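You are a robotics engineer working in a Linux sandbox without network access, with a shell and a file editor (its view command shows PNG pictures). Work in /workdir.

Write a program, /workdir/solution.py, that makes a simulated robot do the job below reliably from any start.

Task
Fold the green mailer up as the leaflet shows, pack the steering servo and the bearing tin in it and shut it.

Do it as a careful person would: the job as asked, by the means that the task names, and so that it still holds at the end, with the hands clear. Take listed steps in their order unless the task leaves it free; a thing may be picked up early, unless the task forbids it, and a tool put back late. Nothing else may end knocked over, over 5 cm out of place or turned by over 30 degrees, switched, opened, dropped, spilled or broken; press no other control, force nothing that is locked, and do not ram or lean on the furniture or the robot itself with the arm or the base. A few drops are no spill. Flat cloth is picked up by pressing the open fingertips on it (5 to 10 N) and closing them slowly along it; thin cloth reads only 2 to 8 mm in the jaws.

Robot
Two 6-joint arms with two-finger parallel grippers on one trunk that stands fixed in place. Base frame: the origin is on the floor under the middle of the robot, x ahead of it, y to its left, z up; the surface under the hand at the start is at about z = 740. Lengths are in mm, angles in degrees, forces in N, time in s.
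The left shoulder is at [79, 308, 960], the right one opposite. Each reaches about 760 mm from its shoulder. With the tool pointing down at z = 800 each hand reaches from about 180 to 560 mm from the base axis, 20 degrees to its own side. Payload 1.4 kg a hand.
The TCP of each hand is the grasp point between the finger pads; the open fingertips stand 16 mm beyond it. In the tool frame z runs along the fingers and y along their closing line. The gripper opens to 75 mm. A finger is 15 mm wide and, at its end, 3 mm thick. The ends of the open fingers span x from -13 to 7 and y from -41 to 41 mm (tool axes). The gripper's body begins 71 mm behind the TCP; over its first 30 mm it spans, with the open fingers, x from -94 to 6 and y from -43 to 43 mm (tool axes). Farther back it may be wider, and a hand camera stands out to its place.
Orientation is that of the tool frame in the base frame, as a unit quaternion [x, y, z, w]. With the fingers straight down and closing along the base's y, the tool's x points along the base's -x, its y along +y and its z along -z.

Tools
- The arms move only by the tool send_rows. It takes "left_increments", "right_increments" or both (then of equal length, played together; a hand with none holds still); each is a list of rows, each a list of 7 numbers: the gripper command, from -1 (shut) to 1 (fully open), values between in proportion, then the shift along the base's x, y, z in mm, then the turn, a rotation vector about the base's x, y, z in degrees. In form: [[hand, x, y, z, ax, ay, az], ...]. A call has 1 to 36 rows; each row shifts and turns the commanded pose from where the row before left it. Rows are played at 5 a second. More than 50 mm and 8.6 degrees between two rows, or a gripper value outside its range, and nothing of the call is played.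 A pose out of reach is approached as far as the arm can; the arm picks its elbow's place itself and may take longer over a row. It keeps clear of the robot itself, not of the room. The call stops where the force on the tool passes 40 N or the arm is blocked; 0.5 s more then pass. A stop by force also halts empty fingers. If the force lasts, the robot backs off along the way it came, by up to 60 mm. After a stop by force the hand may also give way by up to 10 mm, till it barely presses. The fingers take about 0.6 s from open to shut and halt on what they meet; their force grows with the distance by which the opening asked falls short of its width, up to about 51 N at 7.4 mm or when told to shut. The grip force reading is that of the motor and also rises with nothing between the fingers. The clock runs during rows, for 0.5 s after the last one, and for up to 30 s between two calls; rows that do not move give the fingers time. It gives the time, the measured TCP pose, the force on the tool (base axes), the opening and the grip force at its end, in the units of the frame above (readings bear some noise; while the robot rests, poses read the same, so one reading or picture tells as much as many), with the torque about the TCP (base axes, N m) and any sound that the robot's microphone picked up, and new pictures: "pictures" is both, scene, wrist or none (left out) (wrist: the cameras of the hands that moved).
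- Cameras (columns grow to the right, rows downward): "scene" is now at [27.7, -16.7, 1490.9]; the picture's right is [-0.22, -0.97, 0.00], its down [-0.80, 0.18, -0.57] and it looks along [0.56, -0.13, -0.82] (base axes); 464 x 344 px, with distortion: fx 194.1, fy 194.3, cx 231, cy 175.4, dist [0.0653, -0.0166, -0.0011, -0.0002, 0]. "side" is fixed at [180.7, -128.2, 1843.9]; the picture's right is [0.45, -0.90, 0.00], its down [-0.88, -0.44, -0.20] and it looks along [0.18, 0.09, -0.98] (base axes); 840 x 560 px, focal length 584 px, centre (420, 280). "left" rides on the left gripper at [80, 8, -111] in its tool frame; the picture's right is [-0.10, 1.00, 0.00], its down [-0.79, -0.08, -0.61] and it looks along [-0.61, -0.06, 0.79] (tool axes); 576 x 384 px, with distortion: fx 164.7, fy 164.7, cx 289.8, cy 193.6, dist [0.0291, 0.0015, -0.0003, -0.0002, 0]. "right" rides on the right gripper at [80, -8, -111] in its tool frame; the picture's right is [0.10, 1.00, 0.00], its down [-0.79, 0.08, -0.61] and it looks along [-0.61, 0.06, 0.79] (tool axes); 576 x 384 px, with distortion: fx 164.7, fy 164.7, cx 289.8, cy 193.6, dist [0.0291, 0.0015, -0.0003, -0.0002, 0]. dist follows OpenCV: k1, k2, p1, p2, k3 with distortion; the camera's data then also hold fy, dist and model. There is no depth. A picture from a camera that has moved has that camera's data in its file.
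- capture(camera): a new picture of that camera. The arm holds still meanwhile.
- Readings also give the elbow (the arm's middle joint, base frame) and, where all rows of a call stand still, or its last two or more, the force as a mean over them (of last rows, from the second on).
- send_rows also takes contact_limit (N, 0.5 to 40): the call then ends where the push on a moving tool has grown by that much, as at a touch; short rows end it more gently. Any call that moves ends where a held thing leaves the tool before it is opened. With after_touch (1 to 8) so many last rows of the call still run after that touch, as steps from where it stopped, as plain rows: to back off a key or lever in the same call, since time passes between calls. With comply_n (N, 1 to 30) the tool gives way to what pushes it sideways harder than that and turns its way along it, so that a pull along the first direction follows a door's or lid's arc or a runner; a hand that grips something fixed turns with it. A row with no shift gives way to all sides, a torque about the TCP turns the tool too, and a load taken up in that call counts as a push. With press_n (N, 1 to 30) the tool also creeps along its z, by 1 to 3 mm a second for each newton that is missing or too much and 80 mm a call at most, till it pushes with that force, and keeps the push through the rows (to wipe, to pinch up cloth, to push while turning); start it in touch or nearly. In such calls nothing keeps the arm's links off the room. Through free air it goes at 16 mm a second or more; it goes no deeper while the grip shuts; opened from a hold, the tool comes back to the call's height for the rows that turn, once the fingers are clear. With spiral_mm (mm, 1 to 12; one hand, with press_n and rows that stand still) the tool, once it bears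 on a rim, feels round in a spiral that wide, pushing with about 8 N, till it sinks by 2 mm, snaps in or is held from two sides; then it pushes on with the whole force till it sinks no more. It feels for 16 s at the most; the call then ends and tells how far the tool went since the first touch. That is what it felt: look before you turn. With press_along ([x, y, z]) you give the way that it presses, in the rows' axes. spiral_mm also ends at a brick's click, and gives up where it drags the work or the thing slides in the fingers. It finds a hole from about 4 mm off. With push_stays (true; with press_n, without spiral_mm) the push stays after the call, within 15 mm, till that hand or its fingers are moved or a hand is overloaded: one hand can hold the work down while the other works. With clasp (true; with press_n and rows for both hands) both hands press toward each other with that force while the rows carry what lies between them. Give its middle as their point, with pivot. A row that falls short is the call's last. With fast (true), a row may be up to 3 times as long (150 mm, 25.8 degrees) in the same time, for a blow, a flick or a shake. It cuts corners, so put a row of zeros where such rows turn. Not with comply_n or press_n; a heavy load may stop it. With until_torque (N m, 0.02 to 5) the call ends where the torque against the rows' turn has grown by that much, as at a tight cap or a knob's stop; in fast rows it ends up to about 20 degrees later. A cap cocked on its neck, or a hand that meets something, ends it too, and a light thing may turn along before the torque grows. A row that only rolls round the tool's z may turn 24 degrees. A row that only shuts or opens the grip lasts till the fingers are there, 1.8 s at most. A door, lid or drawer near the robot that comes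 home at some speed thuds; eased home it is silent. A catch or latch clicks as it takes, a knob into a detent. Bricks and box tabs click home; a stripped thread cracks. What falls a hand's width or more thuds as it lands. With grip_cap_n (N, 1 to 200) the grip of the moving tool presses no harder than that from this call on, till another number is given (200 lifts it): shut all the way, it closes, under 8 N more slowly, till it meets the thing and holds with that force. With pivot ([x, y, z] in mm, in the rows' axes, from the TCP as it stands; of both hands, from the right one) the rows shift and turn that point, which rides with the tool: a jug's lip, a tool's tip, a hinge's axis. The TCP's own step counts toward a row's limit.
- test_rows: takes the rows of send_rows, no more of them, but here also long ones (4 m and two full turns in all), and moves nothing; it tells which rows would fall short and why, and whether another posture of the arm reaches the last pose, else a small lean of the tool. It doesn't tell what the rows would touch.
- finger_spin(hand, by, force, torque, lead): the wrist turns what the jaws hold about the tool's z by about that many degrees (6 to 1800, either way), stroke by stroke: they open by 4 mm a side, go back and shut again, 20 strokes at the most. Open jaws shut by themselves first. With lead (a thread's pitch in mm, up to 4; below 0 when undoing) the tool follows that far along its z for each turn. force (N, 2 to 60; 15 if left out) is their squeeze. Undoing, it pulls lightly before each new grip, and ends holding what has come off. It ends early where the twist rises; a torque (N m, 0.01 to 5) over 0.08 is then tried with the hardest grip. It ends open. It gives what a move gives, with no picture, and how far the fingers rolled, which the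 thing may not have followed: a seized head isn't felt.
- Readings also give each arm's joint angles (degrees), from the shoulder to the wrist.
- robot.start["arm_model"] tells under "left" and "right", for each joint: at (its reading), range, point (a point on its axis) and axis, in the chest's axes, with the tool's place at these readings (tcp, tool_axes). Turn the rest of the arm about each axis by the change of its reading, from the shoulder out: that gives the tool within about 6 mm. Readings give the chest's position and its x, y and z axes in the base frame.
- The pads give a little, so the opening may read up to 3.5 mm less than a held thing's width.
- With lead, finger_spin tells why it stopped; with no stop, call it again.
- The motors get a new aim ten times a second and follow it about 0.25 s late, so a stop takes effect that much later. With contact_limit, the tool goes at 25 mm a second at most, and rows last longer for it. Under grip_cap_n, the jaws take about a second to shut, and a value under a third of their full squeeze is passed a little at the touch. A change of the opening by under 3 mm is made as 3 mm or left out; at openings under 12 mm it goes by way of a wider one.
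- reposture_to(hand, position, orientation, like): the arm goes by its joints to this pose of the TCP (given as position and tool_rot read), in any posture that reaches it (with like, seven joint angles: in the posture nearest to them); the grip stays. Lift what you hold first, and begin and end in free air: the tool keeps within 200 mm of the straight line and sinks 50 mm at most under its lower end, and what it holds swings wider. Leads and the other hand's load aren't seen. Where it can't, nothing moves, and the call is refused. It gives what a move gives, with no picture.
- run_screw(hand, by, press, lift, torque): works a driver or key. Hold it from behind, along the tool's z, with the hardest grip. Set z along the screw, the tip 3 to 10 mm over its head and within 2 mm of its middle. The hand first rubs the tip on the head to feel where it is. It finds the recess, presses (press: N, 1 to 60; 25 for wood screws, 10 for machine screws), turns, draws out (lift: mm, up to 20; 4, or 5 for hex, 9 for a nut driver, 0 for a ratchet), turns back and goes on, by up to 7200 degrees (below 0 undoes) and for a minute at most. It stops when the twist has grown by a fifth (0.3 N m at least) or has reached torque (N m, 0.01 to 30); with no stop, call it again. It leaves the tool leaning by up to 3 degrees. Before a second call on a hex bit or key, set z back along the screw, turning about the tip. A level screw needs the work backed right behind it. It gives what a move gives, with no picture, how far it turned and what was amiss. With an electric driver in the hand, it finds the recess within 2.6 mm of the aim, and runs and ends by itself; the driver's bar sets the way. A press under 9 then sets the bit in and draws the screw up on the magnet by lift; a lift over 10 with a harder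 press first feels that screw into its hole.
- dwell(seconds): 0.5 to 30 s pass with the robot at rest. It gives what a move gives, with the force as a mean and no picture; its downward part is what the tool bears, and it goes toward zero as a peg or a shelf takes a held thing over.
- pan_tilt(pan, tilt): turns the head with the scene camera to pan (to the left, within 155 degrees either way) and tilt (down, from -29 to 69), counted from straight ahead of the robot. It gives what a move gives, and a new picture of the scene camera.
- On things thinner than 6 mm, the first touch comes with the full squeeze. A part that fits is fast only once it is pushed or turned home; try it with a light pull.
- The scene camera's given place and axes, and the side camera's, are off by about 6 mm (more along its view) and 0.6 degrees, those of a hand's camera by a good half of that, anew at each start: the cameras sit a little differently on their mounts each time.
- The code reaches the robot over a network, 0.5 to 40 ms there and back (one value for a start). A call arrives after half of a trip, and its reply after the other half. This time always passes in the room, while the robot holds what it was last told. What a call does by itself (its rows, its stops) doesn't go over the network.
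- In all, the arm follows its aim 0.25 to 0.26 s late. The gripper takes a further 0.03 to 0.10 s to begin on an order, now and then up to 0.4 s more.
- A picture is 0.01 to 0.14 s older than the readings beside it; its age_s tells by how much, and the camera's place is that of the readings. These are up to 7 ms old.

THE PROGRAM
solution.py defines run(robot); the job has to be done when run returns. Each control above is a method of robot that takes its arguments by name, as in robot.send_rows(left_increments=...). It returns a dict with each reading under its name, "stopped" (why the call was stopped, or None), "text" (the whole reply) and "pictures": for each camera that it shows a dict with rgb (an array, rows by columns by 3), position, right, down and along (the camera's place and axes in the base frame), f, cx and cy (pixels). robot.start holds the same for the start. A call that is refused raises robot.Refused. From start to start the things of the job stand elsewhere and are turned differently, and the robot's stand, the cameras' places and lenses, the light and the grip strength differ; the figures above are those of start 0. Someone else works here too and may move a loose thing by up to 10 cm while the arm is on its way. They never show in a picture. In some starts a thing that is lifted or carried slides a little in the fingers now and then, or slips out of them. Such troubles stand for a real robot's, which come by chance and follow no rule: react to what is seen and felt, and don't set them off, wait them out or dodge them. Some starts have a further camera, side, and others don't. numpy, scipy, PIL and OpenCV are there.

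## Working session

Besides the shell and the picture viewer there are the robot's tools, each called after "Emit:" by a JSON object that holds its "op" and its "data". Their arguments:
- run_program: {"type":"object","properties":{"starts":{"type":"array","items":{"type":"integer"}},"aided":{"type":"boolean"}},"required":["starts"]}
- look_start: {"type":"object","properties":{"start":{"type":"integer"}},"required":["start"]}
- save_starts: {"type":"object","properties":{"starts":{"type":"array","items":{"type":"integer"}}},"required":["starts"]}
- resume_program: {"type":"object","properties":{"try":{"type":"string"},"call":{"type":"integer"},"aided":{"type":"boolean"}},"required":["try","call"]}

Start 0 reads:
time: 0.0
left_position: [372.9, 446.8, 944.7]
left_tool_rot: [-0.006, 1.0, 0.007, 0.003]
left_wrist_force: [-1.1, -0.1, 0.2]
left_wrist_torque: [0.02, 0.02, -0.01]
left_gripper_width: 74.9
left_grasp_force: 0.0
left_joint angles: [-22.1, 25.1, 0.0, 81.9, 72.4, 90.7, -21.5]
left_elbow: [181.8, 349.8, 1198.9]
right_position: [216.1, -511.2, 974.3]
right_tool_rot: [0.006, 1.0, -0.002, -0.002]
right_wrist_force: [0.0, -0.2, 0.2]
right_wrist_torque: [0.01, 0.02, -0.02]
right_gripper_width: 74.9
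right_grasp_force: 0.0
right_joint angles: [-46.5, 4.1, 0.0, 101.7, 74.2, 90.3, -45.8]
right_elbow: [87.1, -328.0, 1223.1]
chest position: [0.1, -0.1, 960.2]
chest axes: [[1.0, 0.0, 0.0], [0.0, 1.0, 0.0], [0.0, 0.0, 1.0]]
head pan, tilt: [-12.8, 54.9]
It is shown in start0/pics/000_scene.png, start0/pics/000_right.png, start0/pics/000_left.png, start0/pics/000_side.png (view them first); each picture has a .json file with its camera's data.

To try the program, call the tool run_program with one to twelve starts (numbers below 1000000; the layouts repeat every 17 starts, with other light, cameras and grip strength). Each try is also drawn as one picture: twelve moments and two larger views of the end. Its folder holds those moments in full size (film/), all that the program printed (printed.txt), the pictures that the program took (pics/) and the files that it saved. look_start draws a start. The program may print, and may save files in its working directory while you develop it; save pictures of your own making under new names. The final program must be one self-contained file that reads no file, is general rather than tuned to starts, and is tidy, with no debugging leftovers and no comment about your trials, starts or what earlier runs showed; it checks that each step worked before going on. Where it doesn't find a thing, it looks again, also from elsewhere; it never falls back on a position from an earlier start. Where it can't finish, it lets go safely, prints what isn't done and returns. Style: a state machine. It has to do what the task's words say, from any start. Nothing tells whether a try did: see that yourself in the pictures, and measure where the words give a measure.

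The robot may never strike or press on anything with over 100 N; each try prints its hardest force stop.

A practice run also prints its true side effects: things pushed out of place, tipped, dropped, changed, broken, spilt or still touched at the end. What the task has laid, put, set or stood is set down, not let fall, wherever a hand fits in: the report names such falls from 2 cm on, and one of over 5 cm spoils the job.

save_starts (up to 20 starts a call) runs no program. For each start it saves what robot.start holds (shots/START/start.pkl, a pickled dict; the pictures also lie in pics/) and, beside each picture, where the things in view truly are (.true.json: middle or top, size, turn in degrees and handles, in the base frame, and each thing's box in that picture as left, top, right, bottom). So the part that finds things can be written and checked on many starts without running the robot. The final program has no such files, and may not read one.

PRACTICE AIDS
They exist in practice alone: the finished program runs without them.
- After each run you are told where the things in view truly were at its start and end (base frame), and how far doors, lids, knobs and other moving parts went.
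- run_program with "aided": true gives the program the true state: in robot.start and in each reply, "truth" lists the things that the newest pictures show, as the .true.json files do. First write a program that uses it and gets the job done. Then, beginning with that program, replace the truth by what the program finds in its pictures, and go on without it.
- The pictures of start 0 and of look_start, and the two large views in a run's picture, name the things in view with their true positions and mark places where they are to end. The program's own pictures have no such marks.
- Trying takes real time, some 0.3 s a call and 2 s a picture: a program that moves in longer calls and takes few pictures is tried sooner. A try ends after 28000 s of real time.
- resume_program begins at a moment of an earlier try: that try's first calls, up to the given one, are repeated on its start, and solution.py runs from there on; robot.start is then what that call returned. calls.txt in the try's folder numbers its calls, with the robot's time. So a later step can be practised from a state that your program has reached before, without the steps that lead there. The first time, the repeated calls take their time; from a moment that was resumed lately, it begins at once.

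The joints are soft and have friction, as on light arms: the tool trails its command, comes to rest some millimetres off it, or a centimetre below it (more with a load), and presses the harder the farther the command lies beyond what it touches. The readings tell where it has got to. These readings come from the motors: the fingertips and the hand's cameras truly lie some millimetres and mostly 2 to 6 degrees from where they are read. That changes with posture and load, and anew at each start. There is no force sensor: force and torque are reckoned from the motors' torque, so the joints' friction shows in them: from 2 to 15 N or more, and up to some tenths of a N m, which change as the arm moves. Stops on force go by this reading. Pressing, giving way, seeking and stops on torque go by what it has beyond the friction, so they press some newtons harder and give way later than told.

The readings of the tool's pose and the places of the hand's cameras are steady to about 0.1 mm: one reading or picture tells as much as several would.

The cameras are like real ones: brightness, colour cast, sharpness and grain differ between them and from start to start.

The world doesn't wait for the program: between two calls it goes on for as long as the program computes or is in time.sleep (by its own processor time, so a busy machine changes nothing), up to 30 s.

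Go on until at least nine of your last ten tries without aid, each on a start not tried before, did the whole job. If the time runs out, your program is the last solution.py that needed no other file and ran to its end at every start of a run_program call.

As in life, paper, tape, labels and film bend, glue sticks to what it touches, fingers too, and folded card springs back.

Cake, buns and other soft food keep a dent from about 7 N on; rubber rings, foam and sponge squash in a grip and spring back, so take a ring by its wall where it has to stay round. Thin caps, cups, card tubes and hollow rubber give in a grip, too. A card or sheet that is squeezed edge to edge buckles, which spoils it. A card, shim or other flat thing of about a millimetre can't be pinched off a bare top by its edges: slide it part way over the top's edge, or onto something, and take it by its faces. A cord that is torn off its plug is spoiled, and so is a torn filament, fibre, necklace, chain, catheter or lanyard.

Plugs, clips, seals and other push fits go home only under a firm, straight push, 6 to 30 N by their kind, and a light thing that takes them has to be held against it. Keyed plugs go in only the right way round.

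```bash
cd /workdir; ls -laR . | head -50; cat start0/pics/*.json; nproc; free -g; python3 -V; pip list 2>/dev/null
```

```text
.:
total 16
drwxr-xr-x  4 agent agent 4096 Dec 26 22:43 .
drwxr-xr-x 22 root  root  4096 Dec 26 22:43 ..
drwxr-xr-x  2 agent agent 4096 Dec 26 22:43 pics
drwxr-xr-x  3 agent agent 4096 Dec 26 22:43 start0

./pics:
total 8
drwxr-xr-x 2 agent agent 4096 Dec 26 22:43 .
drwxr-xr-x 4 agent agent 4096 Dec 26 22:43 ..

./start0:
total 12
drwxr-xr-x 3 agent agent 4096 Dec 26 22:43 .
drwxr-xr-x 4 agent agent 4096 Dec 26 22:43 ..
drwxr-xr-x 2 agent agent 4096 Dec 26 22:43 pics

./start0/pics:
total 1512
drwxr-xr-x 2 agent agent   4096 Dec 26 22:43 .
drwxr-xr-x 3 agent agent   4096 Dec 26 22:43 ..
-rw-r--r-- 1 agent agent    276 Jan  1  1970 000_left.json
-rw-r--r-- 1 agent agent 305928 Jan  1  1970 000_left.png
-rw-r--r-- 1 agent agent    276 Jan  1  1970 000_right.json
-rw-r--r-- 1 agent agent 262145 Jan  1  1970 000_right.png
-rw-r--r-- 1 agent agent    272 Jan  1  1970 000_scene.json
-rw-r--r-- 1 agent agent 216887 Jan  1  1970 000_scene.png
-rw-r--r-- 1 agent agent    193 Jan  1  1970 000_side.json
-rw-r--r-- 1 agent agent 732197 Jan  1  1970 000_side.png
{"position": [290.3, 451.5, 1055.7], "right": [0.0855, 0.9962, 0.0158], "down": [0.7843, -0.0771, 0.6156], "along": [0.6146, -0.0402, -0.7878], "f": 164.7, "cx": 289.8, "cy": 193.6, "fy": 164.7, "dist": [0.0291, 0.0015, -0.0003, -0.0002, 0], "model": "radial", "age_s": 0.024}{"position": [134.8, -516.8, 1084.9], "right": [-0.0857, 0.9963, -0.0025], "down": [0.789, 0.0694, 0.6104], "along": [0.6084, 0.0503, -0.7921], "f": 164.7, "cx": 289.8, "cy": 193.6, "fy": 164.7, "dist": [0.0291, 0.0015, -0.0003, -0.0002, 0], "model": "radial", "age_s": 0.051}{"position": [27.7, -16.7, 1490.9], "right": [-0.222,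 -0.975, 0.0], "down": [-0.7977, 0.1816, -0.575], "along": [0.5607, -0.1277, -0.8181], "f": 194.1, "cx": 231.0, "cy": 175.4, "fy": 194.3, "dist": [0.0653, -0.0166, -0.0011, -0.0002, 0], "model": "radial", "age_s": 0.04}{"position": [180.7, -128.2, 1843.9], "right": [0.4462, -0.895, 0.0], "down": [-0.8765, -0.437, -0.2019], "along": [0.1807, 0.0901, -0.9794], "f": 583.7, "cx": 420.0, "cy": 280.0, "age_s": 0.1}2
               total        used        free      shared  buff/cache   available
Mem:               3           0           3           0           0           3
Swap:              0           0           0
Python 3.13.15
```

View /workdir/start0/pics/000_scene.png

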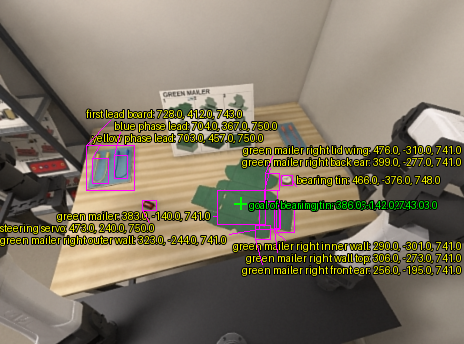

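View /workdir/start0/pics/000_side.png

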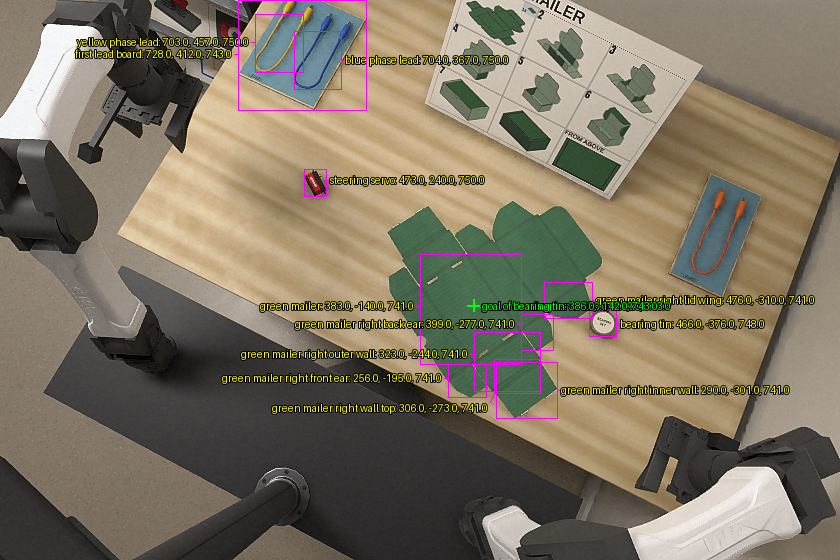

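View /workdir/start0/pics/000_left.png

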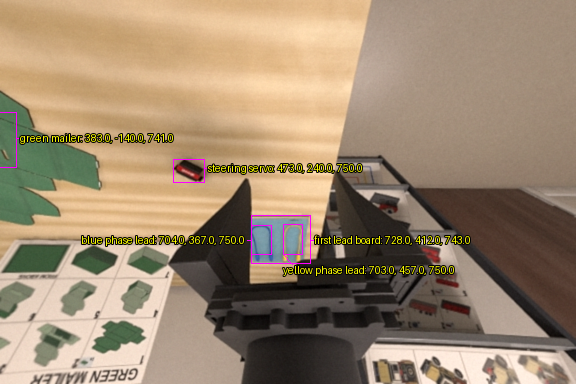

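View /workdir/start0/pics/000_right.png

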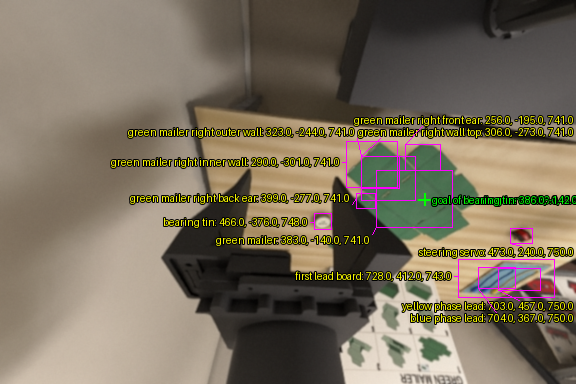

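Emit:
{"op": "save_starts", "data": {"starts": [0,1,2,3,4,5,6,7,8,9,10,11,12,13,14,15,16]}}

```text
shots/0: start.pkl, pics/000_scene.true.json, pics/000_right.true.json, pics/000_left.true.json, pics/000_side.true.json
shots/1: start.pkl, pics/000_scene.true.json, pics/000_right.true.json, pics/000_left.true.json, pics/000_side.true.json
shots/2: start.pkl, pics/000_scene.true.json, pics/000_right.true.json, pics/000_left.true.json, pics/000_side.true.json
shots/3: start.pkl, pics/000_scene.true.json, pics/000_right.true.json, pics/000_left.true.json, pics/000_side.true.json
shots/4: start.pkl, pics/000_scene.true.json, pics/000_right.true.json, pics/000_left.true.json, pics/000_side.true.json
shots/5: start.pkl, pics/000_scene.true.json, pics/000_right.true.json, pics/000_left.true.json, pics/000_side.true.json
shots/6: start.pkl, pics/000_scene.true.json, pics/000_right.true.json, pics/000_left.true.json, pics/000_side.true.json
shots/7: start.pkl, pics/000_scene.true.json, pics/000_right.true.json, pics/000_left.true.json, pics/000_side.true.json
shots/8: start.pkl, pics/000_scene.true.json, pics/000_right.true.json, pics/000_left.true.json, pics/000_side.true.json
shots/9: start.pkl, pics/000_scene.true.json, pics/000_right.true.json, pics/000_left.true.json, pics/000_side.true.json
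shots/10: start.pkl, pics/000_scene.true.json, pics/000_right.true.json, pics/000_left.true.json, pics/000_side.true.json
shots/11: start.pkl, pics/000_scene.true.json, pics/000_right.true.json, pics/000_left.true.json, pics/000_side.true.json
shots/12: start.pkl, pics/000_scene.true.json, pics/000_right.true.json, pics/000_left.true.json, pics/000_side.true.json
shots/13: start.pkl, pics/000_scene.true.json, pics/000_right.true.json, pics/000_left.true.json, pics/000_side.true.json
shots/14: start.pkl, pics/000_scene.true.json, pics/000_right.true.json, pics/000_left.true.json, pics/000_side.true.json
shots/15: start.pkl, pics/000_scene.true.json, pics/000_right.true.json, pics/000_left.true.json, pics/000_side.true.json
shots/16: start.pkl, pics/000_scene.true.json, pics/000_right.true.json, pics/000_left.true.json, pics/000_side.true.json
```

```bash
cd /workdir; ls shots/0 shots/0/pics; cat shots/0/pics/000_side.true.json; echo; python3 -c "
import pickle
s=pickle.load(open('shots/0/start.pkl','rb'))
for k,v in s.items():
    if k=='pictures':
        for c,p in v.items(): print(c,{a:(b if a!='rgb' else b.shape) for a,b in p.items()})
    else: print(k,':',v)
"; python3 -c "import numpy,scipy,cv2,PIL;print(numpy.__version__,scipy.__version__,cv2.__version__,PIL.__version__)"; python3 -c "import mujoco"; python3 -c "import matplotlib"; which gcc g++ cc
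```

```text
shots/0:
pics
start.pkl

shots/0/pics:
000_left.json
000_left.png
000_left.true.json
000_right.json
000_right.png
000_right.true.json
000_scene.json
000_scene.png
000_scene.true.json
000_side.json
000_side.png
000_side.true.json
{"time_s": 0.0, "things": [{"name": "green mailer", "centre": [383.0, -140.0, 741.0], "size": [181.0, 108.0, 3.0], "yaw": -120.0, "tilt": 0, "foot_top_z": [740.0, 743.0], "box": [420, 254, 521, 364]}, {"name": "steering servo", "centre": [473.0, 240.0, 750.0], "size": [54.0, 32.0, 20.0], "yaw": -125.0, "tilt": 0, "foot_top_z": [740.0, 760.0], "box": [304, 169, 326, 196]}, {"name": "green mailer inside", "top": [386.0, -142.0, 743.0], "size": [137.0, 81.0], "yaw": -120.0}, {"name": "bearing tin", "centre": [466.0, -376.0, 748.0], "size": [47.0, 47.0, 16.0], "yaw": -86.0, "tilt": 0, "foot_top_z": [740.0, 756.0], "box": [589, 310, 616, 336]}, {"name": "green mailer right inner wall", "centre": [290.0, -301.0, 741.0], "handles": [[280.0, -319.0, 741.0]], "moves": "turns", "axis": [-0.87, 0.5, 0.0], "pivot": [305.0, -276.0, 741.0], "now": 0.0, "shut_open": [90.0, 0.0], "box": [496, 362, 557, 418]}, {"name": "green mailer right wall top", "centre": [306.0, -273.0, 741.0], "moves": "turns", "axis": [-0.87, 0.5, 0.0], "pivot": [308.0, -270.0, 741.0], "now": 0.0, "shut_open": [90.0, 0.0], "box": [494, 359, 540, 393]}, {"name": "green mailer right outer wall", "centre": [323.0, -244.0, 741.0], "moves": "turns", "axis": [-0.87, 0.5, 0.0], "pivot": [337.0, -219.0, 741.0], "now": -0.0, "shut_open": [90.0, 0.0], "box": [474, 332, 540, 391]}, {"name": "green mailer right back ear", "centre": [399.0, -277.0, 741.0], "handles": [[386.0, -291.0, 741.0]], "moves": "turns", "axis": [-0.87, 0.5, 0.0], "pivot": [412.0, -258.0, 741.0], "now": 0.0, "shut_open":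 [90.0, 0.0], "box": [521, 314, 553, 350]}, {"name": "yellow phase lead", "centre": [703.0, 457.0, 750.0], "corners": [[646.0, 476.0, 749.0], [647.0, 445.0, 749.0], [774.0, 435.0, 753.0], [774.0, 479.0, 753.0]], "top_z": 753.0, "box": [255, 14, 303, 72]}, {"name": "green mailer right front ear", "centre": [256.0, -195.0, 741.0], "handles": [[250.0, -213.0, 741.0]], "moves": "turns", "axis": [-0.87, 0.5, 0.0], "pivot": [266.0, -174.0, 741.0], "now": -0.0, "shut_open": [90.0, 0.0], "box": [448, 364, 486, 397]}, {"name": "blue phase lead", "centre": [704.0, 367.0, 750.0], "corners": [[648.0, 384.0, 749.0], [653.0, 348.0, 749.0], [774.0, 345.0, 753.0], [774.0, 389.0, 753.0]], "top_z": 753.0, "box": [294, 31, 341, 89]}, {"name": "green mailer right lid wing", "centre": [476.0, -310.0, 741.0], "handles": [[475.0, -333.0, 741.0]], "moves": "turns", "axis": [-0.87, 0.5, 0.0], "pivot": [485.0, -290.0, 741.0], "now": 0.0, "shut_open": [90.0, 0.0], "box": [544, 282, 592, 318]}, {"name": "first lead board", "centre": [728.0, 412.0, 743.0], "size": [180.0, 230.0, 7.0], "yaw": -90.0, "tilt": 0, "foot_top_z": [740.0, 747.0], "box": [238, 0, 366, 110]}]}
stopped : None
text : time: 0.0
left_position: [372.9, 446.8, 944.7]
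left_tool_rot: [-0.006, 1.0, 0.007, 0.003]
left_wrist_force: [-1.1, -0.1, 0.2]
left_wrist_torque: [0.02, 0.02, -0.01]
left_gripper_width: 74.9
left_grasp_force: 0.0
left_joint angles: [-22.1, 25.1, 0.0, 81.9, 72.4, 90.7, -21.5]
left_elbow: [181.8, 349.8, 1198.9]
right_position: [216.1, -511.2, 974.3]
right_tool_rot: [0.006, 1.0, -0.002, -0.002]
right_wrist_force: [0.0, -0.2, 0.2]
right_wrist_torque: [0.01, 0.02, -0.02]
right_gripper_width: 74.9
right_grasp_force: 0.0
right_joint angles: [-46.5, 4.1, 0.0, 101.7, 74.2, 90.3, -45.8]
right_elbow: [87.1, -328.0, 1223.1]
chest position: [0.1, -0.1, 960.2]
chest axes: [[1.0, 0.0, 0.0], [0.0, 1.0, 0.0], [0.0, 0.0, 1.0]]
head pan, tilt: [-12.8, 54.9]
time : 0.0
left_position : [372.9, 446.8, 944.7]
left_tool_rot : [-0.006, 1.0, 0.007, 0.003]
left_wrist_force : [-1.1, -0.1, 0.2]
left_wrist_torque : [0.02, 0.02, -0.01]
left_gripper_width : 74.9
left_grasp_force : 0.0
left_joint angles : [-22.1, 25.1, 0.0, 81.9, 72.4, 90.7, -21.5]
left_elbow : [181.8, 349.8, 1198.9]
right_position : [216.1, -511.2, 974.3]
right_tool_rot : [0.006, 1.0, -0.002, -0.002]
right_wrist_force : [0.0, -0.2, 0.2]
right_wrist_torque : [0.01, 0.02, -0.02]
right_gripper_width : 74.9
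right_grasp_force : 0.0
right_joint angles : [-46.5, 4.1, 0.0, 101.7, 74.2, 90.3, -45.8]
right_elbow : [87.1, -328.0, 1223.1]
chest position : [0.1, -0.1, 960.2]
chest axes : [[1.0, 0.0, 0.0], [0.0, 1.0, 0.0], [0.0, 0.0, 1.0]]
head pan, tilt : [-12.8, 54.9]
scene {'position': array([  27.7,  -16.7, 1490.9]), 'right': array([-0.222, -0.975,  0.   ]), 'down': array([-0.7977,  0.1816, -0.575 ]), 'along': array([ 0.5607, -0.1277, -0.8181]), 'f': 194.1, 'cx': 231.0, 'cy': 175.4, 'fy': 194.3, 'dist': array([ 0.0653, -0.0166, -0.0011, -0.0002,  0.    ]), 'model': 'radial', 'age_s': 0.04, 'rgb': (344, 464, 3)}
right {'position': array([ 134.8, -516.8, 1084.9]), 'right': array([-0.0857,  0.9963, -0.0025]), 'down': array([0.789 , 0.0694, 0.6104]), 'along': array([ 0.6084,  0.0503, -0.7921]), 'f': 164.7, 'cx': 289.8, 'cy': 193.6, 'fy': 164.7, 'dist': array([ 0.0291,  0.0015, -0.0003, -0.0002,  0.    ]), 'model': 'radial', 'age_s': 0.051, 'rgb': (384, 576, 3)}
left {'position': array([ 290.3,  451.5, 1055.7]), 'right': array([0.0855, 0.9962, 0.0158]), 'down': array([ 0.7843, -0.0771,  0.6156]), 'along': array([ 0.6146, -0.0402, -0.7878]), 'f': 164.7, 'cx': 289.8, 'cy': 193.6, 'fy': 164.7, 'dist': array([ 0.0291,  0.0015, -0.0003, -0.0002,  0.    ]), 'model': 'radial', 'age_s': 0.024, 'rgb': (384, 576, 3)}
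side {'position': array([ 180.7, -128.2, 1843.9]), 'right': array([ 0.4462, -0.895 ,  0.    ]), 'down': array([-0.8765, -0.437 , -0.2019]), 'along': array([ 0.1807,  0.0901, -0.9794]), 'f': 583.7, 'cx': 420.0, 'cy': 280.0, 'age_s': 0.1, 'rgb': (560, 840, 3)}
arm_model : {'left': {'at': [-22.15, 25.06, 0.0, 81.93, 72.44, 90.66, -21.46], 'range': [[-148.0, 173.0], [-88.0, 118.0], [0.0, 0.0], [2.0, 175.0], [-88.0, 88.0], [2.0, 178.0], [-118.0, 118.0]], 'point': [[60.0, 300.0, -40.9], [78.5, 307.5, 0.0], [78.5, 307.5, 0.0], [182.1, 349.7, 239.2], [415.4, 444.6, 225.0], [452.6, 459.8, 151.4], [416.2, 445.4, 115.7]], 'axis': [[0.0, 0.0, -1.0], [-0.377, 0.9262, 0.0], [0.0, 0.0, 0.0], [-0.377, 0.9262, 0.0], [-0.377, 0.9262, 0.0], [0.9262, 0.377, 0.01], [-0.0049, -0.0144, 0.9999]], 'slides': [False, False, False, False, False, False, False], 'tcp': [372.9, 446.8, -15.5], 'tool_axes': [[-0.9999, -0.012, -0.0051], [-0.0121, 0.9998, 0.0143], [0.0049, 0.0144, -0.9999]]}, 'right': {'at': [-46.49, 4.09, 0.0, 101.68, 74.18, 90.27, -45.82], 'range': [[-148.0, 173.0], [-88.0, 118.0], [0.0, 0.0], [2.0, 175.0], [-88.0, 88.0], [2.0, 178.0], [-118.0, 118.0]], 'point': [[60.0, -300.0, -40.9], [73.8, -314.5, 0.0], [73.8, -314.5, 0.0], [86.7, -328.1, 263.3], [260.3, -510.9, 254.5], [287.5, -539.7, 180.5], [260.2, -511.1, 145.2]], 'axis': [[0.0, 0.0, 1.0], [0.7252, 0.6885, 0.0], [0.0, 0.0, 0.0], [0.7252, 0.6885, 0.0], [0.7252, 0.6885, 0.0], [-0.6885, 0.7252, -0.0008], [-0.0029, -0.0039, -1.0]], 'slides': [False, False, False, False, False, False, False], 'tcp': [215.9, -511.1, 14.3], 'tool_axes': [[-0.9999, 0.0116, 0.0028], [0.0116, 0.9999, -0.0039], [-0.0029, -0.0039, -1.0]]}}
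2.3.5 1.16.1 4.12.0 12.3.0Traceback (most recent call last):
  File "<string>", line 1, in <module>
    import matplotlib
ModuleNotFoundError: No module named 'matplotlib'
which: no gcc in (/usr/local/sbin:/usr/local/bin:/usr/sbin:/usr/bin:/sbin:/bin)
which: no g++ in (/usr/local/sbin:/usr/local/bin:/usr/sbin:/usr/bin:/sbin:/bin)
which: no cc in (/usr/local/sbin:/usr/local/bin:/usr/sbin:/usr/bin:/sbin:/bin)
```

View /workdir/shots/0/pics/000_side.png

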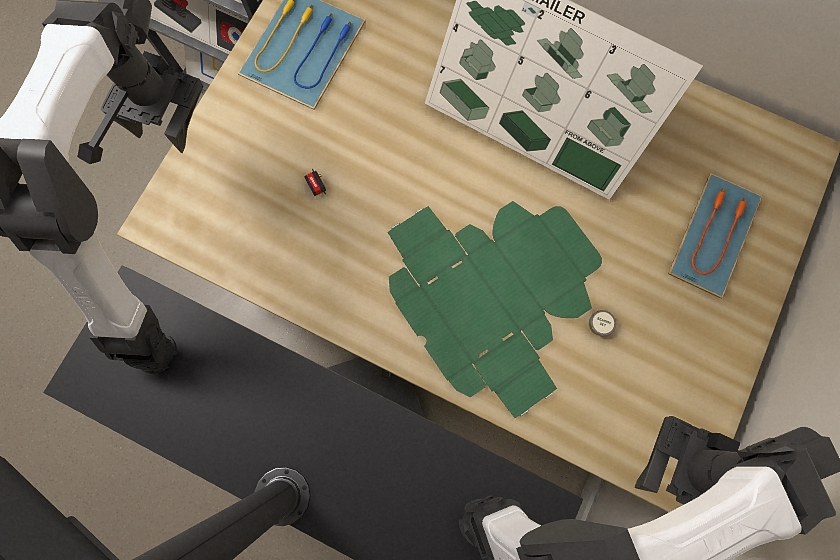

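```bash
cd /workdir; mkdir -p tmp; cat > tmp/z.py <<'E'
import sys,cv2
im=cv2.imread(sys.argv[1]); x0,y0,x1,y1=map(int,sys.argv[2:6]); s=float(sys.argv[6])
cv2.imwrite(sys.argv[7] if len(sys.argv)>7 else 'tmp/z.png',cv2.resize(im[y0:y1,x0:x1],None,fx=s,fy=s,interpolation=cv2.INTER_CUBIC))
E
python3 tmp/z.py shots/0/pics/000_side.png 370 180 640 430 4 tmp/z1.png; python3 tmp/z.py shots/0/pics/000_side.png 420 0 710 210 4.5 tmp/z2.png
python3 - <<'E'
import json,glob,pickle
for i in range(17):
    th={}
    for f in glob.glob(f'/workdir/shots/{i}/pics/*.true.json'):
        for t in json.load(open(f))['things']: th[t['name']]=t
    s=pickle.load(open(f'/workdir/shots/{i}/start.pkl','rb'))
    print(i, s['left_position'], s['right_position'], s['chest position'], s['head pan, tilt'])
    for n,t in th.items():
        if 'green mailer ' in n and 'inside' not in n: continue
        print('   ',n,t.get('centre',t.get('top')),t.get('size'),t.get('yaw'))
E
```

```text
0 [372.9, 446.8, 944.7] [216.1, -511.2, 974.3] [0.1, -0.1, 960.2] [-12.8, 54.9]
    green mailer [383.0, -140.0, 741.0] [181.0, 108.0, 3.0] -120.0
    steering servo [473.0, 240.0, 750.0] [54.0, 32.0, 20.0] -125.0
    green mailer inside [386.0, -142.0, 743.0] [137.0, 81.0] -120.0
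    bearing tin [466.0, -376.0, 748.0] [47.0, 47.0, 16.0] -86.0
    yellow phase lead [703.0, 457.0, 750.0] None None
    blue phase lead [704.0, 367.0, 750.0] None None
    first lead board [728.0, 412.0, 743.0] [180.0, 230.0, 7.0] -90.0
1 [263.9, 64.0, 1000.3] [270.1, -577.3, 953.6] [-0.0, -0.1, 960.1] [-8.3, 59.6]
    green mailer [347.0, -81.0, 741.0] [181.0, 108.0, 3.0] -75.0
    steering servo [400.0, 230.0, 750.0] [54.0, 32.0, 20.0] -81.0
    green mailer inside [351.0, -80.0, 743.0] [137.0, 81.0] -75.0
    bearing tin [402.0, -412.0, 748.0] [47.0, 47.0, 16.0] -112.0
2 [312.3, 245.8, 1023.7] [269.4, -46.4, 984.7] [0.2, -0.0, 960.0] [8.2, 59.8]
    green mailer [443.0, 142.0, 741.0] [181.0, 108.0, 3.0] -102.0
    steering servo [431.0, 402.0, 750.0] [54.0, 32.0, 20.0] -120.0
    green mailer inside [447.0, 141.0, 743.0] [137.0, 81.0] -102.0
    bearing tin [463.0, -229.0, 748.0] [47.0, 47.0, 16.0] -66.0
3 [239.7, 490.0, 1005.7] [315.4, -104.1, 974.9] [0.1, -0.1, 959.9] [7.6, 65.4]
    green mailer [306.0, 51.0, 741.0] [181.0, 108.0, 3.0] -63.0
    steering servo [428.0, 345.0, 750.0] [54.0, 32.0, 20.0] -89.0
    green mailer inside [310.0, 52.0, 743.0] [137.0, 81.0] -63.0
    bearing tin [385.0, -256.0, 748.0] [47.0, 47.0, 16.0] -71.0
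4 [310.8, 117.2, 953.1] [302.3, -137.9, 997.8] [-0.3, 0.0, 960.0] [0.9, 61.1]
    green mailer [408.0, -49.0, 741.0] [181.0, 108.0, 3.0] -134.0
    steering servo [515.0, 274.0, 750.0] [54.0, 32.0, 20.0] -80.0
    green mailer inside [411.0, -52.0, 743.0] [137.0, 81.0] -134.0
    bearing tin [532.0, -377.0, 748.0] [47.0, 47.0, 16.0] -70.0
5 [285.4, 273.1, 986.1] [270.7, -18.7, 952.2] [0.0, 0.1, 960.1] [7.8, 68.6]
    green mailer [265.0, 93.0, 741.0] [181.0, 108.0, 3.0] -96.0
    steering servo [334.0, 384.0, 750.0] [54.0, 32.0, 20.0] -64.0
    green mailer inside [269.0, 93.0, 743.0] [137.0, 81.0] -96.0
    bearing tin [353.0, -258.0, 748.0] [47.0, 47.0, 16.0] -113.0
6 [283.3, 436.2, 992.6] [242.2, -488.7, 994.2] [0.1, -0.1, 960.1] [-2.2, 58.7]
    green mailer [451.0, -69.0, 741.0] [181.0, 108.0, 3.0] -84.0
    steering servo [493.0, 266.0, 750.0] [54.0, 32.0, 20.0] -95.0
    green mailer inside [455.0, -68.0, 743.0] [137.0, 81.0] -84.0
    bearing tin [521.0, -368.0, 748.0] [47.0, 47.0, 16.0] -95.0
7 [261.2, 585.9, 953.2] [263.4, -67.2, 1005.9] [0.0, -0.2, 959.9] [11.2, 59.3]
    green mailer [460.0, 140.0, 741.0] [181.0, 108.0, 3.0] -36.0
    steering servo [474.0, 420.0, 750.0] [54.0, 32.0, 20.0] -112.0
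    green mailer inside [463.0, 143.0, 743.0] [137.0, 81.0] -36.0
    bearing tin [490.0, -228.0, 748.0] [47.0, 47.0, 16.0] -78.0
8 [304.6, 385.3, 948.9] [299.1, -257.9, 1026.2] [-0.1, -0.1, 960.0] [-13.1, 61.6]
    green mailer [407.0, -181.0, 741.0] [181.0, 108.0, 3.0] -108.0
    steering servo [484.0, 186.0, 750.0] [54.0, 32.0, 20.0] -83.0
    green mailer inside [410.0, -183.0, 743.0] [137.0, 81.0] -108.0
    bearing tin [458.0, -413.0, 748.0] [47.0, 47.0, 16.0] -96.0
9 [307.7, 544.3, 952.8] [320.8, -85.6, 954.0] [0.1, -0.0, 960.1] [-8.7, 54.5]
    green mailer [479.0, 57.0, 741.0] [181.0, 108.0, 3.0] -84.0
    steering servo [495.0, 320.0, 750.0] [54.0, 32.0, 20.0] -89.0
    green mailer inside [483.0, 58.0, 743.0] [137.0, 81.0] -84.0
    bearing tin [527.0, -296.0, 748.0] [47.0, 47.0, 16.0] -124.0
10 [294.7, 404.0, 949.4] [316.4, -235.6, 952.1] [-0.0, -0.1, 960.1] [0.8, 51.1]
    green mailer [473.0, -131.0, 741.0] [181.0, 108.0, 3.0] -64.0
    steering servo [536.0, 174.0, 750.0] [54.0, 32.0, 20.0] -95.0
    green mailer inside [477.0, -129.0, 743.0] [137.0, 81.0] -64.0
    bearing tin [562.0, -459.0, 748.0] [47.0, 47.0, 16.0] -107.0
11 [224.1, 494.0, 1021.5] [289.9, -419.9, 951.4] [0.1, -0.1, 960.1] [15.9, 65.9]
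    green mailer [440.0, 125.0, 741.0] [181.0, 108.0, 3.0] -70.0
    steering servo [480.0, 342.0, 750.0] [54.0, 32.0, 20.0] -82.0
    green mailer inside [443.0, 126.0, 743.0] [137.0, 81.0] -70.0
    bearing tin [436.0, -275.0, 748.0] [47.0, 47.0, 16.0] -84.0
12 [334.7, 509.0, 953.9] [315.4, -532.9, 953.0] [0.1, 0.0, 960.0] [-10.7, 60.9]
    green mailer [471.0, 0.0, 741.0] [181.0, 108.0, 3.0] -78.0
    steering servo [559.0, 279.0, 750.0] [54.0, 32.0, 20.0] -104.0
    green mailer inside [475.0, 1.0, 743.0] [137.0, 81.0] -78.0
    bearing tin [525.0, -394.0, 748.0] [47.0, 47.0, 16.0] -75.0
13 [293.5, 156.6, 983.7] [316.7, -99.4, 952.6] [-0.0, 0.1, 960.1] [3.5, 67.1]
    green mailer [279.0, 63.0, 741.0] [181.0, 108.0, 3.0] -78.0
    steering servo [380.0, 336.0, 750.0] [54.0, 32.0, 20.0] -76.0
    green mailer inside [283.0, 64.0, 743.0] [137.0, 81.0] -78.0
    bearing tin [379.0, -312.0, 748.0] [47.0, 47.0, 16.0] -120.0
14 [290.1, 162.6, 988.2] [309.6, -120.0, 952.2] [0.1, -0.0, 960.0] [10.3, 63.1]
    green mailer [299.0, -6.0, 741.0] [181.0, 108.0, 3.0] -118.0
    steering servo [337.0, 376.0, 750.0] [54.0, 32.0, 20.0] -106.0
    green mailer inside [302.0, -7.0, 743.0] [137.0, 81.0] -118.0
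    bearing tin [358.0, -277.0, 748.0] [47.0, 47.0, 16.0] -97.0
15 [326.2, 81.4, 952.0] [289.3, -566.2, 956.6] [0.2, 0.1, 959.9] [-12.8, 62.3]
    green mailer [364.0, -44.0, 741.0] [181.0, 108.0, 3.0] -73.0
    steering servo [481.0, 223.0, 750.0] [54.0, 32.0, 20.0] -75.0
    green mailer inside [367.0, -43.0, 743.0] [137.0, 81.0] -73.0
    bearing tin [467.0, -410.0, 748.0] [47.0, 47.0, 16.0] -74.0
16 [356.5, 173.7, 952.6] [359.6, -161.2, 951.9] [-0.1, -0.1, 960.0] [-6.2, 70.0]
    green mailer [246.0, -22.0, 741.0] [181.0, 108.0, 3.0] -122.0
    steering servo [349.0, 315.0, 750.0] [54.0, 32.0, 20.0] -114.0
    green mailer inside [249.0, -24.0, 743.0] [137.0, 81.0] -122.0
    bearing tin [337.0, -327.0, 748.0] [47.0, 47.0, 16.0] -58.0
```

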